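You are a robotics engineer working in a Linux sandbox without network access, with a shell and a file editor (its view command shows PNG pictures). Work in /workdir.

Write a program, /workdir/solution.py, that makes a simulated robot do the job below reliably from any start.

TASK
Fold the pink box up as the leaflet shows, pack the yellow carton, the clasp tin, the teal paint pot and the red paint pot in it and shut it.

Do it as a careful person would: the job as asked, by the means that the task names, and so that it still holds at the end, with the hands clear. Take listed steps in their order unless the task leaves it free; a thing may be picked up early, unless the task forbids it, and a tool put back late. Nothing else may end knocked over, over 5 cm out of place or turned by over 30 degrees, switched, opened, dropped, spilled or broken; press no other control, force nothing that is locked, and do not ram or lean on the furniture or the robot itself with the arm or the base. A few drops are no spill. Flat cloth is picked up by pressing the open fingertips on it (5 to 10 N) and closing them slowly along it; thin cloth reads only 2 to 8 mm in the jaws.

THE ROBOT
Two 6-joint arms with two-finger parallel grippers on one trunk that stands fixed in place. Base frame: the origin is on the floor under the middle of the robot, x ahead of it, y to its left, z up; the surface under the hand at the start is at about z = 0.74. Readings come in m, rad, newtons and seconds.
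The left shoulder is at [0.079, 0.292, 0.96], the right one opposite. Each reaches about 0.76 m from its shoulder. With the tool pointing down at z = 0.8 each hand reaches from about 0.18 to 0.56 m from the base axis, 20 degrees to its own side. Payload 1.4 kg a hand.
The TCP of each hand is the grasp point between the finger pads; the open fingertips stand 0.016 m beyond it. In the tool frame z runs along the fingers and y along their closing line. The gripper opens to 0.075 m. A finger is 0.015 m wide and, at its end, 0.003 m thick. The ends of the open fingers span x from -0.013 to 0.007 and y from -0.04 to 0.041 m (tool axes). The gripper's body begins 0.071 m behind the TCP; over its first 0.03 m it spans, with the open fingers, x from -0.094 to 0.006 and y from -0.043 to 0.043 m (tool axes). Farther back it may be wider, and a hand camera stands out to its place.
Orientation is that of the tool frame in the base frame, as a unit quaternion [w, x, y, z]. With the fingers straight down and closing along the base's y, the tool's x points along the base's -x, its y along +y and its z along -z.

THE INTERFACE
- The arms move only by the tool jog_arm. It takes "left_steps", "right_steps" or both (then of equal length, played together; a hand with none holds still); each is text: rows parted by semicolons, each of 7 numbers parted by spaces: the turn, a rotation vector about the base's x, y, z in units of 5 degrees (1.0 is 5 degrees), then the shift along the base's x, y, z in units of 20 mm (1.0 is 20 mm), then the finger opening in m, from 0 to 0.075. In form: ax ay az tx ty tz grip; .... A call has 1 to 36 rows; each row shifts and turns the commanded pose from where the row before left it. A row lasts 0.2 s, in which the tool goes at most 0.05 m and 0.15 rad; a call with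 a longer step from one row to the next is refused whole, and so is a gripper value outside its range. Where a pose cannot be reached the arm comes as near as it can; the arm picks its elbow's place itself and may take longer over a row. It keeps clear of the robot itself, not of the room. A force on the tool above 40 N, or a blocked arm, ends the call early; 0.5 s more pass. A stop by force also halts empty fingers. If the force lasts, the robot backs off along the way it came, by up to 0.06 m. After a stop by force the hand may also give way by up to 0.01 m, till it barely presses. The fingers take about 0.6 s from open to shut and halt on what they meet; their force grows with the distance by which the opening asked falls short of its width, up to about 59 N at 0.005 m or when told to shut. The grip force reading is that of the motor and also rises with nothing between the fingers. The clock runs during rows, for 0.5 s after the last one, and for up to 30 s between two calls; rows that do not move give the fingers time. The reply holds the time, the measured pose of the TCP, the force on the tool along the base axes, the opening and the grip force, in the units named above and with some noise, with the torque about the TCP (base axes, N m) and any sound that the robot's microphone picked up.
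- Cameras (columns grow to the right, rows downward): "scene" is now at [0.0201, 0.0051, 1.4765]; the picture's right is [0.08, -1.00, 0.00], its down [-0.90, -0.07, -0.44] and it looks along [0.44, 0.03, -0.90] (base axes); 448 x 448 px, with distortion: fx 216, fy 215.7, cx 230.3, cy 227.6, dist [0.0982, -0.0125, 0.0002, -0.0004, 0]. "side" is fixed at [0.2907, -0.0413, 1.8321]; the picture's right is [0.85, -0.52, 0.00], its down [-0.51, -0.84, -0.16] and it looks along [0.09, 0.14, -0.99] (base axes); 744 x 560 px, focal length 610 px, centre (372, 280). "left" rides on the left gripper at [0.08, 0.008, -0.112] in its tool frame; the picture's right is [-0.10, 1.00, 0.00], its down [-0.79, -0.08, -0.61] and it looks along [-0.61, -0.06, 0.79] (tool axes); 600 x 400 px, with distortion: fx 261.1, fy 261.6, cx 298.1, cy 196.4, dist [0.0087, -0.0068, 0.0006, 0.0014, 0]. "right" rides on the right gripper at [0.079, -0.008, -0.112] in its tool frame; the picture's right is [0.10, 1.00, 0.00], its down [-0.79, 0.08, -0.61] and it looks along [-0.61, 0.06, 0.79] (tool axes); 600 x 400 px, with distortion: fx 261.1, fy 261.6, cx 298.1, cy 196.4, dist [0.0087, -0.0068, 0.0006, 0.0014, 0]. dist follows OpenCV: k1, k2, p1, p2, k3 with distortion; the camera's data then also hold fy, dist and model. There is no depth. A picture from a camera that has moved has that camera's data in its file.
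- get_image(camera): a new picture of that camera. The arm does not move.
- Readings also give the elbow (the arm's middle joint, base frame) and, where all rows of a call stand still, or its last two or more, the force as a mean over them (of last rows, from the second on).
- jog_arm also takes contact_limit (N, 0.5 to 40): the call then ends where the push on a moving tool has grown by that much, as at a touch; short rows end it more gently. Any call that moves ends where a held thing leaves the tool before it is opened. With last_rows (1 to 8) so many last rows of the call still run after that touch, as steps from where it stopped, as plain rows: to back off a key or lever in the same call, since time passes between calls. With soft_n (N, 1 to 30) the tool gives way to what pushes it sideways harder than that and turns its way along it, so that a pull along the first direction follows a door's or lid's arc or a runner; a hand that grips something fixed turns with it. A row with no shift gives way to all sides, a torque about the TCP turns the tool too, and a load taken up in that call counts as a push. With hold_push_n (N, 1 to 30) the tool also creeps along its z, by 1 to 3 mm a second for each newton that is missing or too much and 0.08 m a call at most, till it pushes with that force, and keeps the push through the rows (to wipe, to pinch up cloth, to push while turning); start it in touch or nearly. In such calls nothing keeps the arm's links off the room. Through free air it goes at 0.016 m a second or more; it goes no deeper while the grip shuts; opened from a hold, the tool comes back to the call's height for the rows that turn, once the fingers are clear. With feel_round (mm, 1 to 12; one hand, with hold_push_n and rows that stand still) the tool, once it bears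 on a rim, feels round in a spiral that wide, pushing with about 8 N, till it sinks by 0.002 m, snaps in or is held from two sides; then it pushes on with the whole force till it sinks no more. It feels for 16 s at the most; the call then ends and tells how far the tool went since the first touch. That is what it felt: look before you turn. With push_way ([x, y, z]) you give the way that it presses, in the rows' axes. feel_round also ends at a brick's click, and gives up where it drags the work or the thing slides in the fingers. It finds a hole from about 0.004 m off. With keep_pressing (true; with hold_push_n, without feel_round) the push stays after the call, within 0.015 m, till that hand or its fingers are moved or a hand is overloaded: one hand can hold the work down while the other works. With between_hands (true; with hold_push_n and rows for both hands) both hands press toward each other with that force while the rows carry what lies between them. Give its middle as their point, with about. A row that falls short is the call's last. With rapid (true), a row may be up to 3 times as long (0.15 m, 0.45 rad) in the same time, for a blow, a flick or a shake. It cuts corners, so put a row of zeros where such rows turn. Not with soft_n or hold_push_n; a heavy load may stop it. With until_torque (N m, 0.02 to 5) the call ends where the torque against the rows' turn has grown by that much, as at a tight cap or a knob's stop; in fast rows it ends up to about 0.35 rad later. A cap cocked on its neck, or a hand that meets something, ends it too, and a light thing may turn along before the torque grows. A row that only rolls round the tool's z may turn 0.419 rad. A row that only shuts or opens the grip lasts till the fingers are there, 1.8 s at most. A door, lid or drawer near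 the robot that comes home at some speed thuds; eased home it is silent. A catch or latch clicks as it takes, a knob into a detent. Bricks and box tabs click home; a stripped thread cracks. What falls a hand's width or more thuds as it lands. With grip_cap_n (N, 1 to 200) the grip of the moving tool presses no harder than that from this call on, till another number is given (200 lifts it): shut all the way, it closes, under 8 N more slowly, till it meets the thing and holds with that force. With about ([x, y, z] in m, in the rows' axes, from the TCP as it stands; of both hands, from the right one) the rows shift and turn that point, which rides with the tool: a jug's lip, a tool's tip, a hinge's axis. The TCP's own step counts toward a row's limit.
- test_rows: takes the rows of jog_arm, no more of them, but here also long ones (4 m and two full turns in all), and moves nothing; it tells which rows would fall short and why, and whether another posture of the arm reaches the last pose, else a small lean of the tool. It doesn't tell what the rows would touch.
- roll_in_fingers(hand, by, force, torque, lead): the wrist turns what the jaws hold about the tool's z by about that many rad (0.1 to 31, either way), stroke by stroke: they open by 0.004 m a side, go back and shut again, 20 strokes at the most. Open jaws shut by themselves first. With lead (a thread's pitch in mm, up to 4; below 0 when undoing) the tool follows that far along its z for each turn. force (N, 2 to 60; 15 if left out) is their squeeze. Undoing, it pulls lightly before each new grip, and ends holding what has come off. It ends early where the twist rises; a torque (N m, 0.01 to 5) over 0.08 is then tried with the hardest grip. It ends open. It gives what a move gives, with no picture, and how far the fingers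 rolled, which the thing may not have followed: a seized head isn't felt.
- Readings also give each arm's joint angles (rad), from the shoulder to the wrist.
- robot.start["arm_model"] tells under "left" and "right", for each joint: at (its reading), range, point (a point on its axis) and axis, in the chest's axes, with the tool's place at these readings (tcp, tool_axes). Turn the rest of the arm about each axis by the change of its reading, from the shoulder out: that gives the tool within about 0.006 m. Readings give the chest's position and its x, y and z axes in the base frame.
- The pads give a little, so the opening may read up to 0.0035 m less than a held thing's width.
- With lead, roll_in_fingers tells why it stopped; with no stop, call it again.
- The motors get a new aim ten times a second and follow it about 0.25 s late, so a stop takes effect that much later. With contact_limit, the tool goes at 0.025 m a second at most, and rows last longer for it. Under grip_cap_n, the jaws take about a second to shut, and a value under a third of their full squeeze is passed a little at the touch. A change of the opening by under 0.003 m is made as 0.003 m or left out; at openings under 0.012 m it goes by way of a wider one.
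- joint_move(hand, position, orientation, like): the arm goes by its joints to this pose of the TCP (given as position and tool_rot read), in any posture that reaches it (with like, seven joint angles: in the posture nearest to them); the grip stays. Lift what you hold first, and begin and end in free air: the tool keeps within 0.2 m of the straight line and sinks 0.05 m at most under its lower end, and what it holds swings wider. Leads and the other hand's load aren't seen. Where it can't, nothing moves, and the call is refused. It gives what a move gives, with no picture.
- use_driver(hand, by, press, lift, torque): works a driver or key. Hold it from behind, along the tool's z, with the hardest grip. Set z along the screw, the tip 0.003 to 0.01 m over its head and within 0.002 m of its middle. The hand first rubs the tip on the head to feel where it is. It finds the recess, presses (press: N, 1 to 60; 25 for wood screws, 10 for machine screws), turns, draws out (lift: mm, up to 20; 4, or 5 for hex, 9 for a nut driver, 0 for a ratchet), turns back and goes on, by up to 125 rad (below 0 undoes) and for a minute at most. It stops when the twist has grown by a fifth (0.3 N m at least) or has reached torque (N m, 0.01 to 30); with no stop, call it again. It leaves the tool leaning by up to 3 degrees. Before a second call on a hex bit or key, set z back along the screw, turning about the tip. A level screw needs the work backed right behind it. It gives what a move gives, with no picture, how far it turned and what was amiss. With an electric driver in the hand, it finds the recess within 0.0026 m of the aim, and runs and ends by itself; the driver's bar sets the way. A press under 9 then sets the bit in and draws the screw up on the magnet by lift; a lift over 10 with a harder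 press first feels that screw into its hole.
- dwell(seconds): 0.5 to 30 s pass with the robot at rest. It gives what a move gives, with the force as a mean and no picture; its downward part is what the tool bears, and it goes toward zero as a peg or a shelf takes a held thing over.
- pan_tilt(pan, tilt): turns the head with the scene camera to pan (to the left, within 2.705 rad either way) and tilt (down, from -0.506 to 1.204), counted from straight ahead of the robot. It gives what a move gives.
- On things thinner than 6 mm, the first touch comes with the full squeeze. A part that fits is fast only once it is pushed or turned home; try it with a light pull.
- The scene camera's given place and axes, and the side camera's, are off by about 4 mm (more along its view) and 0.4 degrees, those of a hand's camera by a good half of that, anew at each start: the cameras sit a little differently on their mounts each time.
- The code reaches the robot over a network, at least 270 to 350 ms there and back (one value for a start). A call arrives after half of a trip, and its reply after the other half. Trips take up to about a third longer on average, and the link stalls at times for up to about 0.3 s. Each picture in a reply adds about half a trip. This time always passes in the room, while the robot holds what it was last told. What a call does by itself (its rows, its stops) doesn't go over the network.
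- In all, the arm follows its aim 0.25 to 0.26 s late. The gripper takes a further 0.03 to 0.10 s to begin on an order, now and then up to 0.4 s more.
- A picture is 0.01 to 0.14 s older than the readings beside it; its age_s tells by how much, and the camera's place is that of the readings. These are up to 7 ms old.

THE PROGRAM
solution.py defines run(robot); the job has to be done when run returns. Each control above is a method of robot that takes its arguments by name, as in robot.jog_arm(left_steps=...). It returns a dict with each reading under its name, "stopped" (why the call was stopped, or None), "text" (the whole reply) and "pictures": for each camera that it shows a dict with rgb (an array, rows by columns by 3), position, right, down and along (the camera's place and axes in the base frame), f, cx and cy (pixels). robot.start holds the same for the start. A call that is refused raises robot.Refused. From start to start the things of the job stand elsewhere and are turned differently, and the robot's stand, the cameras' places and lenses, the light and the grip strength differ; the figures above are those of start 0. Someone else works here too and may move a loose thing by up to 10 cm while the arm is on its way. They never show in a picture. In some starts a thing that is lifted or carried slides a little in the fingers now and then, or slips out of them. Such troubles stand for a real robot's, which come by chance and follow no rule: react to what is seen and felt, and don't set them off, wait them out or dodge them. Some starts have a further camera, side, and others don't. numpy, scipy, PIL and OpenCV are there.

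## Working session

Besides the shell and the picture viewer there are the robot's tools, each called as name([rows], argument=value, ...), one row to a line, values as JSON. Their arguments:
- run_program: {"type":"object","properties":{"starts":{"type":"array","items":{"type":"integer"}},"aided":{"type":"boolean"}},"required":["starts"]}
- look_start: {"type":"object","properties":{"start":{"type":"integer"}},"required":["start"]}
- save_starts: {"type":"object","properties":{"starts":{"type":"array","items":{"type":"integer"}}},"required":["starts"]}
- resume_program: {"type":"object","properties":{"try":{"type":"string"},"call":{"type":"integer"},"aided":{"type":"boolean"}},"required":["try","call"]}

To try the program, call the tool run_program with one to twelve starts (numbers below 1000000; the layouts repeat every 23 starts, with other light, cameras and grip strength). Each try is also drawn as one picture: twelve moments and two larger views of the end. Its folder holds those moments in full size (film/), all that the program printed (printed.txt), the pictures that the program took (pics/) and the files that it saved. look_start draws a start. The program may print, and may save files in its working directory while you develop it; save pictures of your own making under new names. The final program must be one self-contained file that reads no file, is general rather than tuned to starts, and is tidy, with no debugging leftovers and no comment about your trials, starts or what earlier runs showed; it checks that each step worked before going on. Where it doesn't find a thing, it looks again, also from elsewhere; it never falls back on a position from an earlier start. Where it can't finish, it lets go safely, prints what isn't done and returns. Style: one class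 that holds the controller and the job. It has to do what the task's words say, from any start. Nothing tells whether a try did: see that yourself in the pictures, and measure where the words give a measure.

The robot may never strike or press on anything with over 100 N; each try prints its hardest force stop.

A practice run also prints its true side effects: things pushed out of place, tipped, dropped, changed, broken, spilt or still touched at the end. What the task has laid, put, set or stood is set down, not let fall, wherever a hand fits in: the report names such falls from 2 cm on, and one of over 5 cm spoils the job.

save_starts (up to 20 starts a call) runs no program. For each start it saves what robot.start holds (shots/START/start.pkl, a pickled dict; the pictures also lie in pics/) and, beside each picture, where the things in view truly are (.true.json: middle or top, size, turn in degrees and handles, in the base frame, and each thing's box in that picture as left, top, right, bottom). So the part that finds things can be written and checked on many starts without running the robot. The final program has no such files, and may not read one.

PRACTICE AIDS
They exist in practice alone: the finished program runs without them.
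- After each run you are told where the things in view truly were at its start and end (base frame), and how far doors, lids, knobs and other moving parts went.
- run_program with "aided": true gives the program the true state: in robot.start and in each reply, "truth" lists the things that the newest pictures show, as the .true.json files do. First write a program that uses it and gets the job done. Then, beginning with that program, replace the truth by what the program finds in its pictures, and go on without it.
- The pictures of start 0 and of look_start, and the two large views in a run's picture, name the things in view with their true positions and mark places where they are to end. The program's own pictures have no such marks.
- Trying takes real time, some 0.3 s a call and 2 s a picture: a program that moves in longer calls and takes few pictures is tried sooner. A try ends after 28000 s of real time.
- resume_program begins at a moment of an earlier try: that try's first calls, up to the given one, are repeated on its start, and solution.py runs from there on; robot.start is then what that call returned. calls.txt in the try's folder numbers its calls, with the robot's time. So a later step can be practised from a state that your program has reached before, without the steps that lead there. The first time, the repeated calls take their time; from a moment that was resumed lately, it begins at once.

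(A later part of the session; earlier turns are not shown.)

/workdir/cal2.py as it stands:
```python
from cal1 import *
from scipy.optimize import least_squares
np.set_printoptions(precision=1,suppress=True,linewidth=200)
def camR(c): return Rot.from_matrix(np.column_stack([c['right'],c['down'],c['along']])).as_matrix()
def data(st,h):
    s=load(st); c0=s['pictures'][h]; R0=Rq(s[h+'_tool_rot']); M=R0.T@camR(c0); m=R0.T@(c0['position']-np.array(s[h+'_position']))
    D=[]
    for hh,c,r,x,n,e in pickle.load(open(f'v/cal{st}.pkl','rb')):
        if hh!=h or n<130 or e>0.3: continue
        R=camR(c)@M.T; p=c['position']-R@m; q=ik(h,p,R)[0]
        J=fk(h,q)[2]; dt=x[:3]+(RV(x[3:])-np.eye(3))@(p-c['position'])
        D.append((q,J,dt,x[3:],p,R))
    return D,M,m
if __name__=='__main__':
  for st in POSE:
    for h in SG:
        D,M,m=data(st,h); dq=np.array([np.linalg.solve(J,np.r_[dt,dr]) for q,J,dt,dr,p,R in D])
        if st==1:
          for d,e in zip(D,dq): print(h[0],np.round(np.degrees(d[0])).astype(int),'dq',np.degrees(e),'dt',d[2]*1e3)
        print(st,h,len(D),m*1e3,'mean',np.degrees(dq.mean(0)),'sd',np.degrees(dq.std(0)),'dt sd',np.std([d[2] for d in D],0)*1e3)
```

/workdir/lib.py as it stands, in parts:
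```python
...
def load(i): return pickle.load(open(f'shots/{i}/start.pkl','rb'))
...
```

View /workdir/v/m.png

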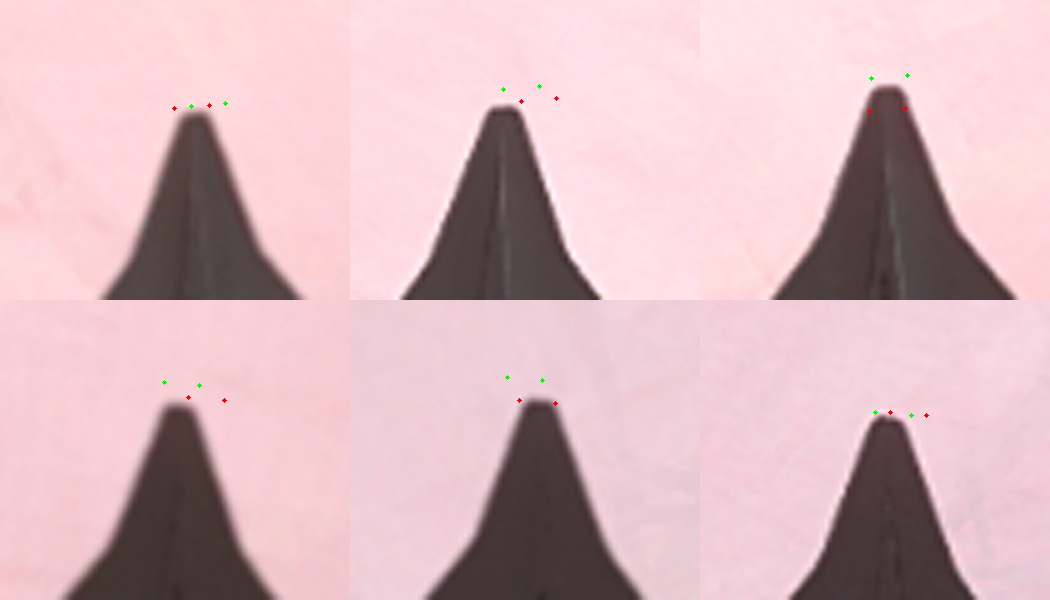

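```bash
cd /workdir && ls && cat dev.py && cat stiff.py && cat fit0.py && cat lib.py && cat mont.py
```

```text
__pycache__
avg.npy
cal1.py
cal2.py
cal3.py
cal4.py
dev.py
fing.py
fit0.py
geo.py
kin.py
lib.py
mont.py
pics
runs
shots
solution.py
start0
stiff.py
tab.py
v
import numpy as np, time, json, pickle
from scipy.spatial.transform import Rotation as Rot
np.set_printoptions(precision=4,suppress=True,linewidth=200)
def Rq(q): return Rot.from_quat([q[1],q[2],q[3],q[0]]).as_matrix()
def RV(v): return Rot.from_rotvec(v).as_matrix()
def rv(R): return Rot.from_matrix(R).as_rotvec()
def Rx(a): return RV([np.radians(a),0,0])
def Ry(a): return RV([0,np.radians(a),0])
def Rz(a): return RV([0,0,np.radians(a)])
DOWN=np.diag([-1.,1,-1])
SG={'left':1,'right':-1}
LIM=np.array([[-2.58,2.58],[-1.536,2.059],[0.035,3.054],[-1.536,1.536],[0.035,3.107],[-2.059,2.059]])
def ik(h,p,R):
    """joint angles (1,2,4,5,6,7) and margin (rad) to the limits; None when out of reach"""
    W=np.asarray(p)-R@[0.044,0,0.1663]
    d=W-[0.06,0.3*SG[h],0.96]; az=np.arctan2(d[1],d[0])
    er=np.array([np.cos(az),np.sin(az),0]); et=np.array([-er[1],er[0],0])
    z=R[:,2]; phi=np.arctan2(z@er,-z[2]); psi=np.arcsin(np.clip(z@et,-1,1))
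    r=np.hypot(d[0],d[1])-0.02-0.074*np.sin(phi); hh=d[2]+0.074*np.cos(phi)
    L1,L2=0.264,0.25224; D=np.hypot(r,hh)
    if D>L1+L2: return None,-(D-L1-L2)*10
    b=np.arccos(np.clip((D*D-L1*L1-L2*L2)/(2*L1*L2),-1,1))
    q2=np.arctan2(r,hh)-np.arctan2(L2*np.sin(b),L1+L2*np.cos(b)); q4=b+0.24017
    q5=np.pi-phi-q2-q4
    a6=er*np.cos(phi)+np.array([0,0,np.sin(phi)])
    roll=np.arctan2(np.cross(a6,-R[:,0])@-z,a6@-R[:,0])
    q=np.array([-SG[h]*az,q2,q4,q5,np.pi/2+SG[h]*psi,SG[h]*roll])
    m=min((q-LIM[:,0]).min(),(LIM[:,1]-q).min(),b-0.1)
    return q,m
class Dev:
    def __init__(s,robot):
        s.r=robot; s.last=robot.start
        s.cmd={h:(np.array(s.last[h+'_position']),Rq(s.last[h+'_tool_rot'])) for h in SG}
        s.g={h:min(0.075,max(0,round(s.last[h+'_gripper_width'],3))) for h in SG}
        s.T={}; s.note(robot.start); s.n=0
    def note(s,r):
        t=r.get('truth')
        if t:
            for x in (t['things'] if isinstance(t,dict) else t): s.T[x['name']]=x
    def pose(s,h): return np.array(s.last[h+'_position']),Rq(s.last[h+'_tool_rot'])
    def F(s,h): return np.array(s.last[h+'_contact_force'])
    def path(s,paths,v=0.04,w=0.13,quiet=False,hold=0,**kw):
        """paths: hand -> list of (p,R,g) way points, same count for each hand"""
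        rows={h:[] for h in paths}; cur={h:(*s.cmd[h],s.g[h]) for h in paths}
        for i in range(len(next(iter(paths.values())))):
            n=1;D={}
            for h in paths:
                p,R,g=paths[h][i]; p0,R0,g0=cur[h]
                p=p0 if p is None else np.array(p,float); R=R0 if R is None else R; g=g0 if g is None else g
                if ik(h,p,R)[1]<0: print('!! unreachable',h,p,ik(h,p,R))
                D[h]=(p-p0,rv(R@R0.T),g); cur[h]=(p,R,g)
                n=max(n,int(np.ceil(np.linalg.norm(D[h][0])/v)),int(np.ceil(np.linalg.norm(D[h][1])/w)))
            for h in paths:
                rows[h]+=[' '.join('%.4f'%x for x in [*(np.degrees(D[h][1])/5/n),*(D[h][0]/0.02/n),D[h][2]])]*n
        for h in paths: rows[h]+=['0 0 0 0 0 0 %.4f'%cur[h][2]]*hold
        N=len(next(iter(rows.values())))
        for k in range(0,N,36):
            r=s.r.jog_arm(**{h+'_steps':';'.join(rows[h][k:k+36]) for h in paths},**kw); s.last=r; s.note(r)
            if r['stopped']: break
        for h in paths:
            s.cmd[h]=cur[h][:2]; s.g[h]=cur[h][2]
            p,R=s.pose(h)
            if not quiet: print('t%.1f %s at'%(r['t'],h[0]),p,'err mm',np.round((p-cur[h][0])*1e3,1),'deg',np.round(np.degrees(rv(R@cur[h][1].T)),1),'F',s.F(h),'w',r[h+'_gripper_width'],r['stopped'] or '')
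            if r['stopped']: s.cmd[h]=(p,R)
        ex=[l for l in r['text'].split('\n') if not l.startswith(('t:','left_','right_','chest','head','left joints','right joints'))]
        ex=[l for l in ex if not l.startswith('stop')]
        if ex: print('   >>',ex)
        return r
    def go(s,h,p=None,R=None,g=None,**kw): return s.path({h:[(p,R,g)]},**kw)
    def rel(s,h,d,**kw): return s.go(h,s.cmd[h][0]+d,**kw)
    def pic(s,c):
        r=s.r.get_image(camera=c); s.note(r); s.seen=r; return r['pictures'][c]
    def angles(s):
        t=s.seen.get('truth'); t=t['things'] if isinstance(t,dict) else t
        print('   TRUTH',{x['name'][9:]:x['now'] for x in t if 'now' in x},[(x['centre'],x['yaw'],x['tilt']) for x in t if x['name']=='pink box'])
class Box(Dev):
    """moves finger tips in the frame of the box (u across, v to the lid, z over the table)"""
    off={'left':np.array([-0.0025,0.006,0.001]),'right':np.array([-0.0015,-0.005,-0.002])}
    fy={}
    def setbox(s,x,y,yaw): s.o=np.array([x,y,0.74]); s.Rb=Rz(yaw); s.Rw=Rz(yaw+90)
    def wp(s,h,tip,R,g=None,fy=0,fx=0):
        s.fy[h]=[fx/1e3,fy/1e3,0.016]; R=s.Rw@R; return (s.o+s.Rb@np.array(tip)/1e3-R@s.fy[h]-s.off[h],R,g)
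    def tip(s,h):
        p,R=s.pose(h); return np.round(s.Rb.T@(p+R@s.fy[h]+s.off[h]-s.o)*1e3,1)
    def tr(s):
        t=s.last.get('truth') or []; t=t['things'] if isinstance(t,dict) else t
        ab=lambda n:''.join(w[0] for w in n.split()[2:]).upper()
        return ' '.join('%s=%.0f'%(ab(x['name']),x['now']) for x in t if 'now' in x and abs(x['now'])>0.5)+''.join(' | %.0f %.0f %.0f y%.0f t%s'%(*np.array(x['centre'])*1e3,x['yaw'],x['tilt']) for x in t if x['name']=='pink box')
    def mv(s,**k):
        P={h:[s.wp(h,*w) for w in k.pop(h)] for h in list(SG) if h in k}
        r=s.path(P,quiet=True,**k)
        print('t%.0f'%r['t'],*['%s tip %s F %s w%.1f'%(h[0],s.tip(h),s.F(h),r[h+'_gripper_width']*1e3) for h in P],s.tr(),r['stopped'] or '')
        return r
    def log(s):
        if not hasattr(s,'L'): s.L=[]
        s.L.append(({h:s.cmd[h] for h in SG},{k:v for k,v in s.last.items() if k not in('pictures','text')}))
        pickle.dump(s.L,open('log.pkl','wb'))
    def lead(s,h):
        p,R=s.pose(h); return s.cmd[h][0]-p, rv(s.cmd[h][1]@R.T)
    def track(s,h,w,gain=1.0,**k):
        """go to a way point, keeping the lead that the command has over the tool"""
        p,R,g=s.wp(h,*w); dp,dr=s.lead(h)
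        r=s.path({h:[(p+gain*dp,RV(gain*dr)@R,g)]},quiet=True,**k); s.log()
        print('t%.0f'%r['t'],'%s want %s tip %s F %s w%.1f'%(h[0],np.round(w[0]),s.tip(h),s.F(h),r[h+'_gripper_width']*1e3),s.tr(),r['stopped'] or '')
        return r
from dev import *
import glob
def fk(h,q):
    """pose and Jacobian from the six joint angles"""
    s=SG[h]; az=-s*q[0]; er=np.array([np.cos(az),np.sin(az),0]); et=np.array([-er[1],er[0],0]); ez=np.array([0,0,1.])
    p1=np.array([0.06,0.3*s,0.96]); p2=p1+0.02*er
    d=lambda a:er*np.sin(a)+ez*np.cos(a)
    p4=p2+0.264*d(q[1]); p5=p4+0.25224*d(q[1]+q[2]-0.24017)
    phi=np.pi-q[1]-q[2]-q[3]; f=er*np.sin(phi)-ez*np.cos(phi); W=p5+0.074*f
    a6=er*np.cos(phi)+ez*np.sin(phi); psi=s*(q[4]-np.pi/2); z=f*np.cos(psi)+et*np.sin(psi)
    x=-RV(-z*s*q[5])@a6; R=np.column_stack([x,np.cross(z,x),z]); p=W+R@[0.044,0,0.1663]
    ax=[-s*ez,et,et,et,s*np.cross(f,et),-s*z]; pt=[p1,p2,p4,p5,W,W]
    return p,R,np.array([np.r_[np.cross(a,p-c),a] for a,c in zip(ax,pt)]).T
if __name__=='__main__':
  X=[];Y=[]
  for f in glob.glob('runs/01[3-9]*/log.pkl'):
    for cmd,r in pickle.load(open(f,'rb')):
        for h in SG:
            q=np.array(r[h+'_joint angles'])[[0,1,3,4,5,6]]
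            p,R,J=fk(h,q); qm=ik(h,r[h+'_position'],Rq(r[h+'_tool_rot']))[0]
            qc=ik(h,*cmd[h])[0]; tau=J.T@np.r_[r[h+'_contact_force'],r[h+'_ft_torque']]
            X.append(qm-qc);Y.append(tau)
  print(p-r[h+'_position'],qm-q)
  X=np.array(X);Y=np.array(Y)
  for j in range(6):
    k,b=np.polyfit(X[:,j],Y[:,j],1); print(j,'K %.1f b %.2f res %.3f'%(k,b,np.std(Y[:,j]-k*X[:,j]-b)),'range',X[:,j].min().round(3),X[:,j].max().round(3),'tau',Y[:,j].min().round(2),Y[:,j].max().round(2))
  e=1e-5
  for j in range(6):
    q2=q.copy();q2[j]+=e;p2,R2,_=fk(h,q2);print(np.abs(np.r_[p2-p,rv(R2@R.T)]/e-J[:,j]).max().round(3),end=' ')
from lib import *; from dev import *
HALF=[(0,-167),(31,-167),(31.5,-170),(64,-170),(64.5,-167),(81.5,-167),(84,-123.4),(84,-118),(89.5,-118),(89.5,-127),(120,-127),(130,-106),(130,-69),(132,-68),(132,68),(130,69),(130,101),(120,121.5),(89.5,121.5),(84,121.5),(84,124),(94,127.5),(104,138),(119.5,165),(119.5,229),(83,244),(83,251),(77,251),(66,288),(0,288)]
def outline(half=HALF,step=0.004):
    h=np.array(half)/1e3; poly=np.vstack([h,h[::-1][1:-1]*[-1,1]])
    P=[];N=[];I=[]
    for k,(a,b) in enumerate(zip(poly,np.roll(poly,-1,0))):
        L=np.linalg.norm(b-a)
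        if L<0.012: continue
        n=int((L-0.004)/step)+1; t=(b-a)/L
        for s in np.linspace(0.003,L-0.003,n): P.append(a+t*s);N.append([t[1],-t[0]]);I.append(min(k,len(poly)-1-k))
    return np.array(P),np.array(N),np.array(I),poly
def pinkness(rgb):
    f=cv2.GaussianBlur(rgb.astype(np.float32),(0,0),0.7)
    return (f[...,0]-f[...,1]), f.sum(2)/3
def moved(c,x):
    R=RV(x[3:]); c2=dict(c); c2['position']=np.array(c['position'])+x[:3]
    for k in('right','down','along'): c2[k]=R@np.array(c[k])
    return c2
def fitcam(c,pose,show=None):
    P,N,I,poly=outline(); R=Rz(pose[2])[:2,:2]
    P3=np.c_[P@R.T+pose[:2],np.full(len(P),0.7425)]; N3=np.c_[N@R.T,np.zeros(len(P))]
    pk,lum=pinkness(c['rgb']); x=np.zeros(6)
    back=((np.array(c['position'])-P3)*N3).sum(1)>0
    P3[back,2]=0.7405
    for rad in (30,30,20,12,8,5,4,3,3):
        c2=moved(c,x); uv=proj(c2,P3); t=proj(c2,P3+np.cross([0,0,1],N3)*1e-3)-uv; n=np.c_[t[:,1],-t[:,0]]; n/=np.linalg.norm(n,axis=1)[:,None]
        n*=np.sign(((proj(c2,P3+N3*1e-3)-uv)*n).sum(1))[:,None]
        s=np.arange(-rad-3,rad+3.01,0.5); Q=(uv[:,None]+n[:,None]*s[None,:,None]).astype(np.float32)
        a=cv2.remap(pk,Q[...,0],Q[...,1],cv2.INTER_LINEAR,borderValue=np.nan); l=cv2.remap(lum,Q[...,0],Q[...,1],cv2.INTER_LINEAR)
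        g=np.nan_to_num(a[:,2:-10+0]*0+a[:,4:-8]-a[:,8:-4])*(l[:,12:]>70)
        k=np.clip(g.argmax(1),1,g.shape[1]-2); r=np.arange(len(k)); g0=g[r,k]
        off=s[6:-6][k]+0.5*0.5*(g[r,k+1]-g[r,k-1])/np.maximum(2*g0-g[r,k+1]-g[r,k-1],1e-3).clip(1e-3)
        ok=(g0>12)&(((P3-c2['position'])@c2['along'])>0.03)&(np.abs(off)<rad+1)
        J=np.stack([((proj(moved(c,x+e*1e-4),P3)-uv)*n).sum(1)/1e-4 for e in np.eye(6)],1)
        dx=np.zeros(6); pr=np.diag(1/np.array([.015]*3+[.07]*3)**2)*(rad**2/4)
        for _ in range(6):
            w=ok/(1+((off-J@dx)/(rad/4))**2)
            dx=np.linalg.solve((J.T*w)@J+pr,(J.T*w)@off-pr@x)
        x=x+dx
    res=off-J@dx
    if show is not None:
        im=c['rgb'].copy()
        for u,o in zip(proj(moved(c,x),P3),ok):
            if abs(u).max()<2000: cv2.circle(im,tuple(int(v) for v in u),1,(0,200,0) if o else (0,0,255),-1)
        show.append(im)
    scale=np.abs(((proj(c2,P3+N3*1e-3)-uv)*n).sum(1))
    return x,ok.sum(),np.sqrt(np.median(res[ok]**2)),(I[ok],(res/scale)[ok],scale[ok])
if __name__=='__main__':
    log=pickle.load(open('runs/004_start1/log.pkl','rb')); show=[];E=[]
    for cn,c,r in log[3:]:
        x,n,e,er=fitcam(c,np.array([0.461,0.035,-91.45]),show)
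        p=np.array(r[cn+'_position']); R=Rq(r[cn+'_tool_rot'])
        dt=x[:3]+(RV(x[3:])-np.eye(3))@(p-c['position'])
        print(cn,p,n,round(e,2),'cam',np.round(x[:3]*1e3,1),'tcp',np.round(dt*1e3,1),'rot',np.round(np.degrees(x[3:]),1),'tool',np.round(np.degrees(R.T@x[3:]),1),np.array(r[cn+'_joint angles']).round(2))
        if e<0.5: E.append(np.c_[er])
    E=np.vstack(E)
    for i in np.unique(E[:,0]).astype(int):
        m=(E[:,0]==i)&(E[:,2]>0.7)
        if m.any(): print(HALF[i],HALF[i+1],m.sum(),np.median(E[m,1]).round(2))
    Image.fromarray(np.vstack([np.hstack(show[i:i+3]) for i in (0,3,6)])).save('v/a.png')
import json,glob,pickle,numpy as np,cv2
from PIL import Image
def proj(c,P):
    P=np.asarray(P,float).reshape(-1,3)
    d=P-np.array(c['position'])
    x=d@np.array(c['right']);y=d@np.array(c['down']);z=d@np.array(c['along'])
    x=x/z;y=y/z
    if c.get('dist') is not None:
        k1,k2,p1,p2,k3=c['dist'];r=x*x+y*y
        f=1+k1*r+k2*r*r+k3*r**3
        x,y=x*f+2*p1*x*y+p2*(r+2*x*x),y*f+p1*(r+2*y*y)+2*p2*x*y
    return np.stack([c['f']*x+c['cx'],c.get('fy',c['f'])*y+c['cy']],1)
def ortho(c,z=0.741,x0=0.1,x1=0.95,y0=-0.55,y1=0.55,res=0.002):
    xs=np.arange(x1,x0,-res);ys=np.arange(y1,y0,-res)
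    X,Y=np.meshgrid(xs,ys,indexing='ij')
    uv=proj(c,np.stack([X,Y,np.full_like(X,z)],-1)).reshape(X.shape+(2,)).astype(np.float32)
    return cv2.remap(c['rgb'],uv[...,0],uv[...,1],cv2.INTER_CUBIC)
def load(i): return pickle.load(open(f'shots/{i}/start.pkl','rb'))
def truth(i):
    T={}
    for f in glob.glob(f'shots/{i}/pics/*.true.json'):
        for t in json.load(open(f))['things']: T[t['name']]=t
    return T
def cam(path):
    c=json.load(open(path[:-4]+'.json')); c['rgb']=np.array(Image.open(path).convert('RGB')); return c
import sys,glob,os
from PIL import Image,ImageDraw
def last(): return sorted(glob.glob('/workdir/runs/*'))[-1]
def mont(files,cols=3,w=600,out='/workdir/v/m.png',flip=True):
    ims=[]
    for f in files:
        im=Image.open(f).convert('RGB')
        if flip and ('left' in os.path.basename(f) or 'right' in os.path.basename(f)): im=im.rotate(180)
        im=im.resize((w,int(im.height*w/im.width)),Image.LANCZOS)
        ImageDraw.Draw(im).text((3,3),os.path.basename(f),fill=(255,255,0)); ims.append(im)
    rows=[ims[i:i+cols] for i in range(0,len(ims),cols)]
    W=Image.new('RGB',(cols*w,sum(max(i.height for i in r) for r in rows)));y=0
    for r in rows:
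        for k,i in enumerate(r): W.paste(i,(k*w,y))
        y+=max(i.height for i in r)
    W.save(out)
if __name__=='__main__':
    import argparse
    a=argparse.ArgumentParser();a.add_argument('-r',default=None);a.add_argument('-c',type=int,default=3);a.add_argument('-w',type=int,default=600);a.add_argument('-p',default='*');a.add_argument('-s',default=':');a.add_argument('-o',default='m');a=a.parse_args()
    r=glob.glob(f'/workdir/runs/{a.r}*')[0] if a.r else last()
    fs=[f for f in sorted(glob.glob(f'{r}/pics/{a.p}.png')) if not os.path.basename(f).startswith('000')]
    fs=eval(f'fs[{a.s}]'); print(r,len(fs)); mont(fs,a.c,a.w,f'/workdir/v/{a.o}.png')
```

```bash
cd /workdir && cat cal4.py && cat solution.py && ls runs && cat shots/1/pics/000_scene.true.json | head -c 5000
```

```text
from cal2 import *
np.set_printoptions(precision=2)
def model(h,x,q,M,m):
    p,R,J=fk(h,q+x[:6]); return p+x[6:9]+R@(m+x[9:12]), R@RV(x[12:15])@M, p+x[6:9],R
SIG=np.r_[.015,.015,.015,.07,.04,.04,.025,.01,.01,[.002]*3,[.005]*3]
def calib(h,D,M,m):
    def res(x):
        r=[]
        for q,J,dt,dr,p,R in D:
            cp,cR,_,_=model(h,x,q,M,m); Rt=RV(dr)@R
            tp=cp-cR@M.T@m
            r+=[(tp-(p+dt))/0.001,rv(cR@(Rt@M).T)/0.003]
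        return np.r_[np.concatenate(r),x/SIG]
    s=least_squares(res,np.zeros(15),loss='soft_l1',f_scale=2); return s.x,s.fun[:-15].reshape(-1,6)
ims=[]
for st in POSE:
    log=pickle.load(open(f'runs/016_start{st}/cal.pkl','rb'))
    for h in SG:
        D,M,m=data(st,h); x,r=calib(h,D,M,m)
        print(st,h[0],'dq',np.degrees(x[:6]),'b',x[6:9]*1e3,'t',x[9:12]*1e3,'r',np.degrees(x[12:]),'res',np.median(abs(r),0)*1.48)
        C=[c for hh,c,_ in log if hh==h]; im=np.percentile([c['rgb'] for c in C],85,axis=0).astype(np.uint8)
        z=cv2.resize(im[140:200,260:330],None,fx=5,fy=5,interpolation=cv2.INTER_CUBIC)
        for xx,col in((x*0,(255,0,0)),(x,(0,255,0))):
            Rm=RV(xx[12:15])@M; c=dict(C[0],position=m+xx[9:12],right=Rm[:,0],down=Rm[:,1],along=Rm[:,2])
            for u in proj(c,[[0.006,0.002,0.016],[0.006,-0.002,0.016]]): cv2.circle(z,tuple(int(v) for v in (u-[260,140]+0.5)*5),2,col,-1)
        ims.append(z)
Image.fromarray(np.vstack([np.hstack(ims[0::2]),np.hstack(ims[1::2])])).save('v/m.png')
import sys; sys.path.insert(0,'/workdir')
from dev import *
from lib import proj
from fit0 import outline
def run(robot):
    d=Dev(robot); rng=np.random.default_rng(1); log=[]
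    b=d.T['pink box']; o=np.array(b['centre']); P=outline()[0]; P3=np.c_[P,0*P[:,0]]@Rz(b['yaw']).T+o
    park=lambda h:((0.25,0.28*SG[h],1.02),Ry(-20)@DOWN,0)
    d.path({h:[park(h)] for h in SG},quiet=True)
    robot.pan_tilt(pan=0,tilt=1.0)
    log.append(('scene',d.pic('scene'),None)); log.append(('side',d.pic('side'),None))
    for h in SG:
        c0=robot.start['pictures'][h]; p0,R0=np.array(robot.start[h+'_position']),Rq(robot.start[h+'_tool_rot'])
        poses=[]
        while len(poses)<22:
            p=np.array([rng.uniform(0.28,0.56),rng.uniform(-0.1,0.16)*SG[h],rng.uniform(0.81,0.92)])
            R=Rx(-SG[h]*rng.uniform(-10,45))@Ry(-rng.uniform(-10,40))@Rz(rng.choice([0,0,0,90,-90,45,-45]))@DOWN
            q,m=ik(h,p,R)
            cp=p+R@[0.1,0,-0.12]; W=p-R@[0.044,0,0.1663]
            if m<0.15 or cp[0]<0.2 or W[0]<0.24 or cp[2]<0.86 or abs(cp[1])>0.28: continue
            T=R@R0.T; c=dict(c0,position=p+T@(c0['position']-p0),**{k:T@c0[k] for k in('right','down','along')})
            uv=proj(c,P3); ok=(uv[:,0]>0)&(uv[:,0]<600)&(uv[:,1]>0)&(uv[:,1]<300)&((P3-c['position'])@c['along']>0.05)
            if ok.mean()>0.45: poses.append((p,R,q))
        cur=ik(h,*park(h)[:2])[0]
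        while poses:
            i=int(np.argmin([np.abs(x[2]-cur).sum() for x in poses])); p,R,cur=poses.pop(i)
            d.go(h,p,R,0,quiet=True,hold=1); c=d.pic(h)
            log.append((h,c,{k:v for k,v in d.seen.items() if k not in('pictures','text')}))
        d.go(h,d.cmd[h][0]*[1,1,0]+[0,0,0.97],quiet=True); d.go(h,*park(h),quiet=True)
    pickle.dump(log,open('cal.pkl','wb'))
003_start1
004_start1
005_start1
006_start1
007_start1
008_start1
009_start1
010_start1
011_start1
012_start1
013_start1
014_start1
015_start1
016_start0
016_start1
016_start2
{"time_s": 0.0, "things": [{"name": "pink box", "centre": [0.461, 0.035, 0.741], "size": [0.173, 0.143, 0.003], "yaw": -91.0, "tilt": 0, "foot_top_z": [0.74, 0.743], "box": [202, 250, 243, 280]}, {"name": "yellow carton", "centre": [0.366, -0.161, 0.753], "size": [0.085, 0.048, 0.026], "yaw": -152.0, "tilt": 0, "foot_top_z": [0.74, 0.766], "box": [259, 271, 282, 297]}, {"name": "pink box inside", "top": [0.462, 0.035, 0.743], "size": [0.146, 0.106], "yaw": -91.0}, {"name": "clasp tin", "centre": [0.68, -0.177, 0.751], "size": [0.05, 0.05, 0.022], "yaw": 92.0, "tilt": 0, "foot_top_z": [0.74, 0.762], "box": [260, 221, 270, 231]}, {"name": "teal paint pot", "centre": [0.405, 0.264, 0.756], "size": [0.034, 0.034, 0.032], "yaw": -136.0, "tilt": 0, "foot_top_z": [0.74, 0.772], "box": [163, 269, 173, 280]}, {"name": "red paint pot", "centre": [0.564, 0.198, 0.756], "size": [0.034, 0.034, 0.032], "yaw": 179.0, "tilt": 0, "foot_top_z": [0.74, 0.772], "box": [187, 239, 194, 248]}, {"name": "folded t-shirt", "centre": [0.45, -0.513, 0.771], "size": [0.189, 0.229, 0.021], "yaw": -89.0, "tilt": 0, "foot_top_z": [0.758, 0.783], "box": [325, 244, 392, 294]}, {"name": "folded t-shirt", "centre": [0.441, -0.51, 0.75], "size": [0.189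, 0.229, 0.021], "yaw": -91.0, "tilt": 0, "foot_top_z": [0.738, 0.762], "box": [323, 250, 387, 298]}, {"name": "pink box left front ear", "centre": [0.367, 0.146, 0.741], "handles": [[0.344, 0.138, 0.741]], "moves": "turns", "axis": [0.03, 1.0, 0.0], "pivot": [0.395, 0.146, 0.741], "now": -0.0, "shut_open": [90.0, 0.0], "box": [190, 277, 201, 292]}, {"name": "pink box inner wall", "centre": [0.315, 0.039, 0.741], "handles": [[0.301, 0.039, 0.741]], "moves": "turns", "axis": [0.03, 1.0, 0.0], "pivot": [0.337, 0.038, 0.741], "now": 0.0, "shut_open": [90.0, 0.0], "box": [200, 291, 242, 304]}, {"name": "pink box wall top", "centre": [0.341, 0.038, 0.741], "moves": "turns", "axis": [0.03, 1.0, 0.0], "pivot": [0.344, 0.038, 0.741], "now": -0.0, "shut_open": [90.0, 0.0], "box": [201, 289, 242, 292]}, {"name": "pink box front wall", "centre": [0.367, 0.037, 0.741], "moves": "turns", "axis": [0.03, 1.0, 0.0], "pivot": [0.389, 0.037, 0.741], "now": -0.0, "shut_open": [90.0, 0.0], "box": [200, 279, 243, 291]}, {"name": "pink box left side", "centre": [0.464, 0.144, 0.741], "moves": "turns", "axis": [1.0, -0.03, 0.0], "pivot": [0.463, 0.121, 0.741], "now": 0.0, "shut_open": [90.0, 0.0], "box": [191, 250, 206, 278]}, {"name": "pink box right front ear", "centre": [0.361, -0.072, 0.741], "handles": [[0.339, -0.067, 0.741]], "moves": "turns", "axis": [0.03, 1.0, 0.0], "pivot": [0.39, -0.073, 0.741], "now": -0.0, "shut_open": [90.0, 0.0], "box": [243, 279, 253, 293]}, {"name": "pink box left back ear", "centre": [0.557, 0.141, 0.741], "handles": [[0.576, 0.132, 0.741]], "moves": "turns", "axis": [-0.03, -1.0, 0.0], "pivot": [0.532, 0.143, 0.741], "now": 0.0, "shut_open": [90.0, 0.0], "box": [197, 242, 206, 251]}, {"name": "green clay dish", "centre": [0.34, 0.476, 0.751], "size": [0.052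, 0.051, 0.022], "yaw": -90.0, "tilt": 0, "foot_top_z": [0.74, 0.762], "box": [99, 283, 116, 298]}]}
```

View /workdir/start0/pics/000_scene.png

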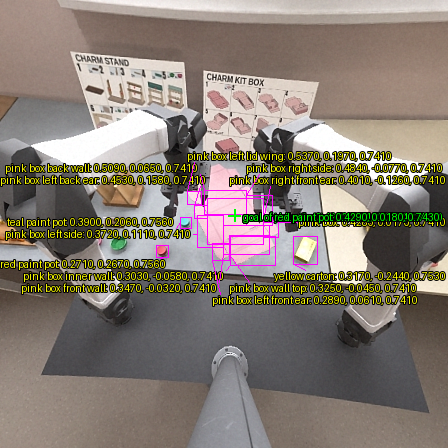

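View /workdir/start0/pics/000_side.png

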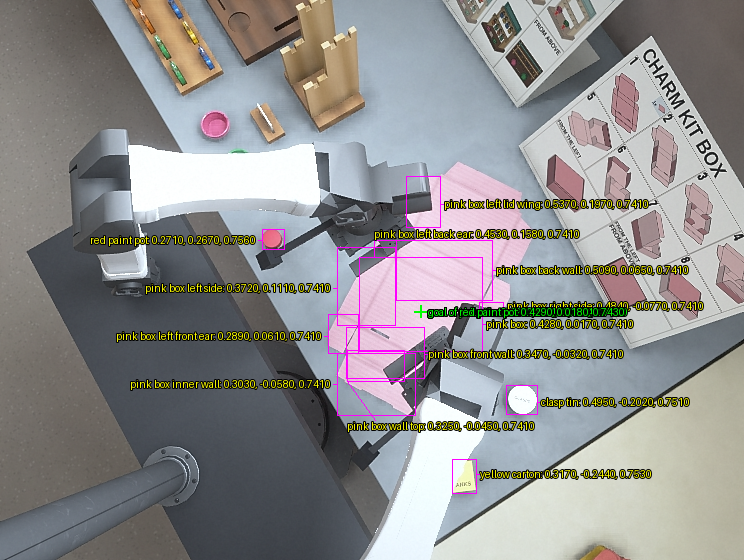

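```bash
cd /workdir && cat runs/013_start1/printed.txt | head -80; cat runs/013_start1/calls.txt | head -30; ls runs/013_start1 runs/013_start1/film v; python3 - <<'E'
import json,glob
T={}
for f in glob.glob('shots/1/pics/*.true.json'):
    for t in json.load(open(f))['things']: T[t['name']]=t
for k,t in T.items():
    if 'pivot' in t: print(k,t['axis'],t['pivot'],t['shut_open'])
    else: print(k, t.get('centre'),t.get('size'))
E
```

```text
t33 l tip [-154.     2.2   64.2] F [-0.5 -0.1  1.3] w0.0 r tip [61.2  1.3 98.5] F [-0.5 -0.2 -2.5] w0.0 LS=12 LBE=1 FW=1 | 460 35 742 y-92 t0 
t35 l tip [-150.9    2.3   19.9] F [0.1 1.3 0.8] w0.0 r tip [-36.1  -2.   29.9] F [-3.6 -3.1  0.7] w0.0 LS=12 LBE=1 FW=1 | 460 35 742 y-92 t0 
t36 l tip [-151.3    1.     4. ] F [-5.7 -0.9  2.8] w0.0 r tip [-37.3  -4.8   0.7] F [-5.9 -8.  17.3] w0.0 LS=12 FW=1 LBE=1 | 460 35 741 y-92 t0 
t38 l want [-124    0    1] tip [-132.     1.3    2. ] F [4.2 4.8 0.7] w0.0 LS=12 LBE=1 FW=1 | 460 35 741 y-92 t0 
t40 l want [-124.    0.   10.] tip [-130.3    1.     6. ] F [ 4.7  7.7 -2.7] w0.0 LS=16 LBE=1 FW=1 | 460 35 741 y-92 t0 
t41 l want [-122.    0.   16.] tip [-127.     0.8   13.6] F [ 1.   9.4 -0.7] w0.0 LS=26 LBE=1 FW=1 | 460 35 741 y-92 t0 
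t42 l want [-118.    0.   22.] tip [-121.8    0.8   19.3] F [ 6.2 10.2  1.2] w0.0 LS=36 LBE=1 FW=1 | 460 35 741 y-92 t0 
t43 l want [-114.    0.   28.] tip [-108.7   -0.3   28.9] F [ 2.7  5.4 -1.1] w0.0 LS=60 LBE=1 FW=1 | 460 35 741 y-92 t0 
t44 l want [-109.    0.   32.] tip [-107.4   -0.3   30.4] F [ 0.   3.9 -5.1] w0.0 LS=62 LBE=1 FW=1 | 460 35 741 y-92 t0 
t46 l want [-103.    0.   35.] tip [-102.1    0.    35.9] F [ 5.3  3.3 -5.2] w0.0 LS=74 LBE=1 FW=1 | 460 35 741 y-92 t0 
t47 l tip [-143.4    4.3   23.9] F [-2.  -0.8  1.4] w0.0 LS=35 FW=1 LBE=1 | 460 35 741 y-92 t0 
t49 l want [-115    0   10] tip [-121.5    2.8   13.9] F [1.4 2.  1.6] w0.0 LS=37 LBE=1 FW=1 | 461 35 741 y-92 t0 
t50 l want [-112.    0.   18.] tip [-114.6    0.6   14.1] F [ 5.9  3.2 -1.1] w0.0 LS=44 LBE=1 FW=1 | 461 35 741 y-92 t0 
t51 l want [-106.    0.   24.] tip [-107.5    0.6   20.9] F [ 7.1  2.3 -4.8] w0.0 LS=57 LBE=1 FW=1 | 460 35 741 y-92 t0 
t53 l want [-100.    0.   28.] tip [-103.7    0.    24. ] F [ 4.7  4.3 -3.6] w0.0 LS=64 LBE=1 FW=1 | 460 35 741 y-92 t0 
t54 l want [-92.   0.  31.] tip [-96.2   0.1  30. ] F [ 0.7  5.9 -3.1] w0.0 LS=82 LBE=1 FW=1 | 460 35 741 y-92 t0 
t55 l want [-86.   0.  31.] tip [-82.8  -1.3  35. ] F [ 5.3  3.  -2.2] w0.0 LS=107 LBE=1 FW=1 | 460 35 741 y-92 t0 
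t56 l want [-81.   0.  31.] tip [-76.7  -2.1  36.1] F [-7.3  4.1  1.8] w0.0 LS=115 LBE=1 FW=1 | 460 35 741 y-92 t0 
t57 l want [-77.   0.  29.] tip [-72.9  -1.9  33.4] F [-7.9  2.7  4.2] w0.0 LS=122 LBE=1 FW=1 | 460 35 741 y-92 t0 
t58 l want [-74.   0.  28.] tip [-71.   -1.7  31.4] F [-4.1  2.1  5.6] w0.0 LS=127 LBE=1 FW=1 | 461 35 741 y-92 t0 
t59 l want [-74.   0.  28.] tip [-72.5  -0.1  28.5] F [0.2 1.2 3.9] w0.0 LS=128 | 461 35 741 y-92 t0 
t61 l tip [-124.4    2.1   37.8] F [ 1.9 -0.3 -3.2] w0.0 LS=70 | 461 36 741 y-92 t0 
t63 r tip [-33.6  -1.9  81.6] F [-5.1 -3.4 -1. ] w0.0 LS=70 | 461 36 741 y-92 t0 
1 3.0 s jog_arm
2 4.4 s jog_arm
3 6.0 s jog_arm
4 6.3 s get_image
5 8.6 s jog_arm
6 10.0 s jog_arm
7 11.2 s jog_arm
8 12.4 s jog_arm
9 13.7 s jog_arm
10 15.0 s jog_arm
11 16.2 s jog_arm
12 17.5 s jog_arm
13 18.7 s jog_arm
14 19.9 s jog_arm
15 21.3 s jog_arm
16 21.6 s get_image
17 23.0 s jog_arm
18 24.2 s jog_arm
19 25.5 s jog_arm
20 26.7 s jog_arm
21 28.1 s jog_arm
22 29.7 s jog_arm
23 30.9 s jog_arm
24 31.2 s get_image
25 33.1 s jog_arm
26 34.7 s jog_arm
27 36.5 s jog_arm
28 36.9 s get_image
29 38.5 s jog_arm
30 39.7 s jog_arm
runs/013_start1:
calls.txt
film
film.png
log.pkl
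pics
printed.txt
solution.py

runs/013_start1/film:
00_0s.png
01_6s.png
02_11s.png
03_16s.png
04_21s.png
05_27s.png
06_38s.png
07_44s.png
08_50s.png
09_56s.png
10_61s.png
11_64s.png

v:
a.png
b.png
c.png
cal0.pkl
cal0.png
cal1.pkl
cal1.png
cal2.pkl
cal2.png
m.png
o0.png
o1.png
pink box [0.461, 0.035, 0.741] [0.173, 0.143, 0.003]
yellow carton [0.366, -0.161, 0.753] [0.085, 0.048, 0.026]
pink box inside None [0.146, 0.106]
clasp tin [0.68, -0.177, 0.751] [0.05, 0.05, 0.022]
teal paint pot [0.405, 0.264, 0.756] [0.034, 0.034, 0.032]
red paint pot [0.564, 0.198, 0.756] [0.034, 0.034, 0.032]
folded t-shirt [0.441, -0.51, 0.75] [0.189, 0.229, 0.021]
pink box left front ear [0.03, 1.0, 0.0] [0.395, 0.146, 0.741] [90.0, 0.0]
pink box inner wall [0.03, 1.0, 0.0] [0.337, 0.038, 0.741] [90.0, 0.0]
pink box wall top [0.03, 1.0, 0.0] [0.344, 0.038, 0.741] [90.0, 0.0]
pink box front wall [0.03, 1.0, 0.0] [0.389, 0.037, 0.741] [90.0, 0.0]
pink box left side [1.0, -0.03, 0.0] [0.463, 0.121, 0.741] [90.0, 0.0]
pink box right front ear [0.03, 1.0, 0.0] [0.39, -0.073, 0.741] [90.0, 0.0]
pink box left back ear [-0.03, -1.0, 0.0] [0.532, 0.143, 0.741] [90.0, 0.0]
green clay dish [0.34, 0.476, 0.751] [0.052, 0.051, 0.022]
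```

```bash
cd /workdir && ls runs/003_start1/pics runs/004_start1/pics && python3 mont.py -r 003 -c 3 -w 600
```

```text
runs/003_start1/pics:
000_left.json
000_left.png
000_right.json
000_right.png
000_scene.json
000_scene.png
000_side.json
000_side.png
003_scene.json
003_scene.png
004_side.json
004_side.png
006_right.json
006_right.png
008_right.json
008_right.png
011_right.json
011_right.png
013_right.json
013_right.png
015_right.json
015_right.png
018_right.json
018_right.png
020_right.json
020_right.png

runs/004_start1/pics:
000_left.json
000_left.png
000_right.json
000_right.png
000_scene.json
000_scene.png
000_side.json
000_side.png
013_right.json
013_right.png
015_right.json
015_right.png
018_right.json
018_right.png
022_right.json
022_right.png
024_right.json
024_right.png
027_right.json
027_right.png
029_right.json
029_right.png
032_right.json
032_right.png
034_right.json
034_right.png
037_right.json
037_right.png
042_left.json
042_left.png
045_left.json
045_left.png
047_left.json
047_left.png
050_left.json
050_left.png
051_right.json
051_right.png
054_left.json
054_left.png
056_left.json
056_left.png
059_left.json
059_left.png
061_left.json
061_left.png
062_right.json
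062_right.png
/workdir/runs/003_start1 9
```

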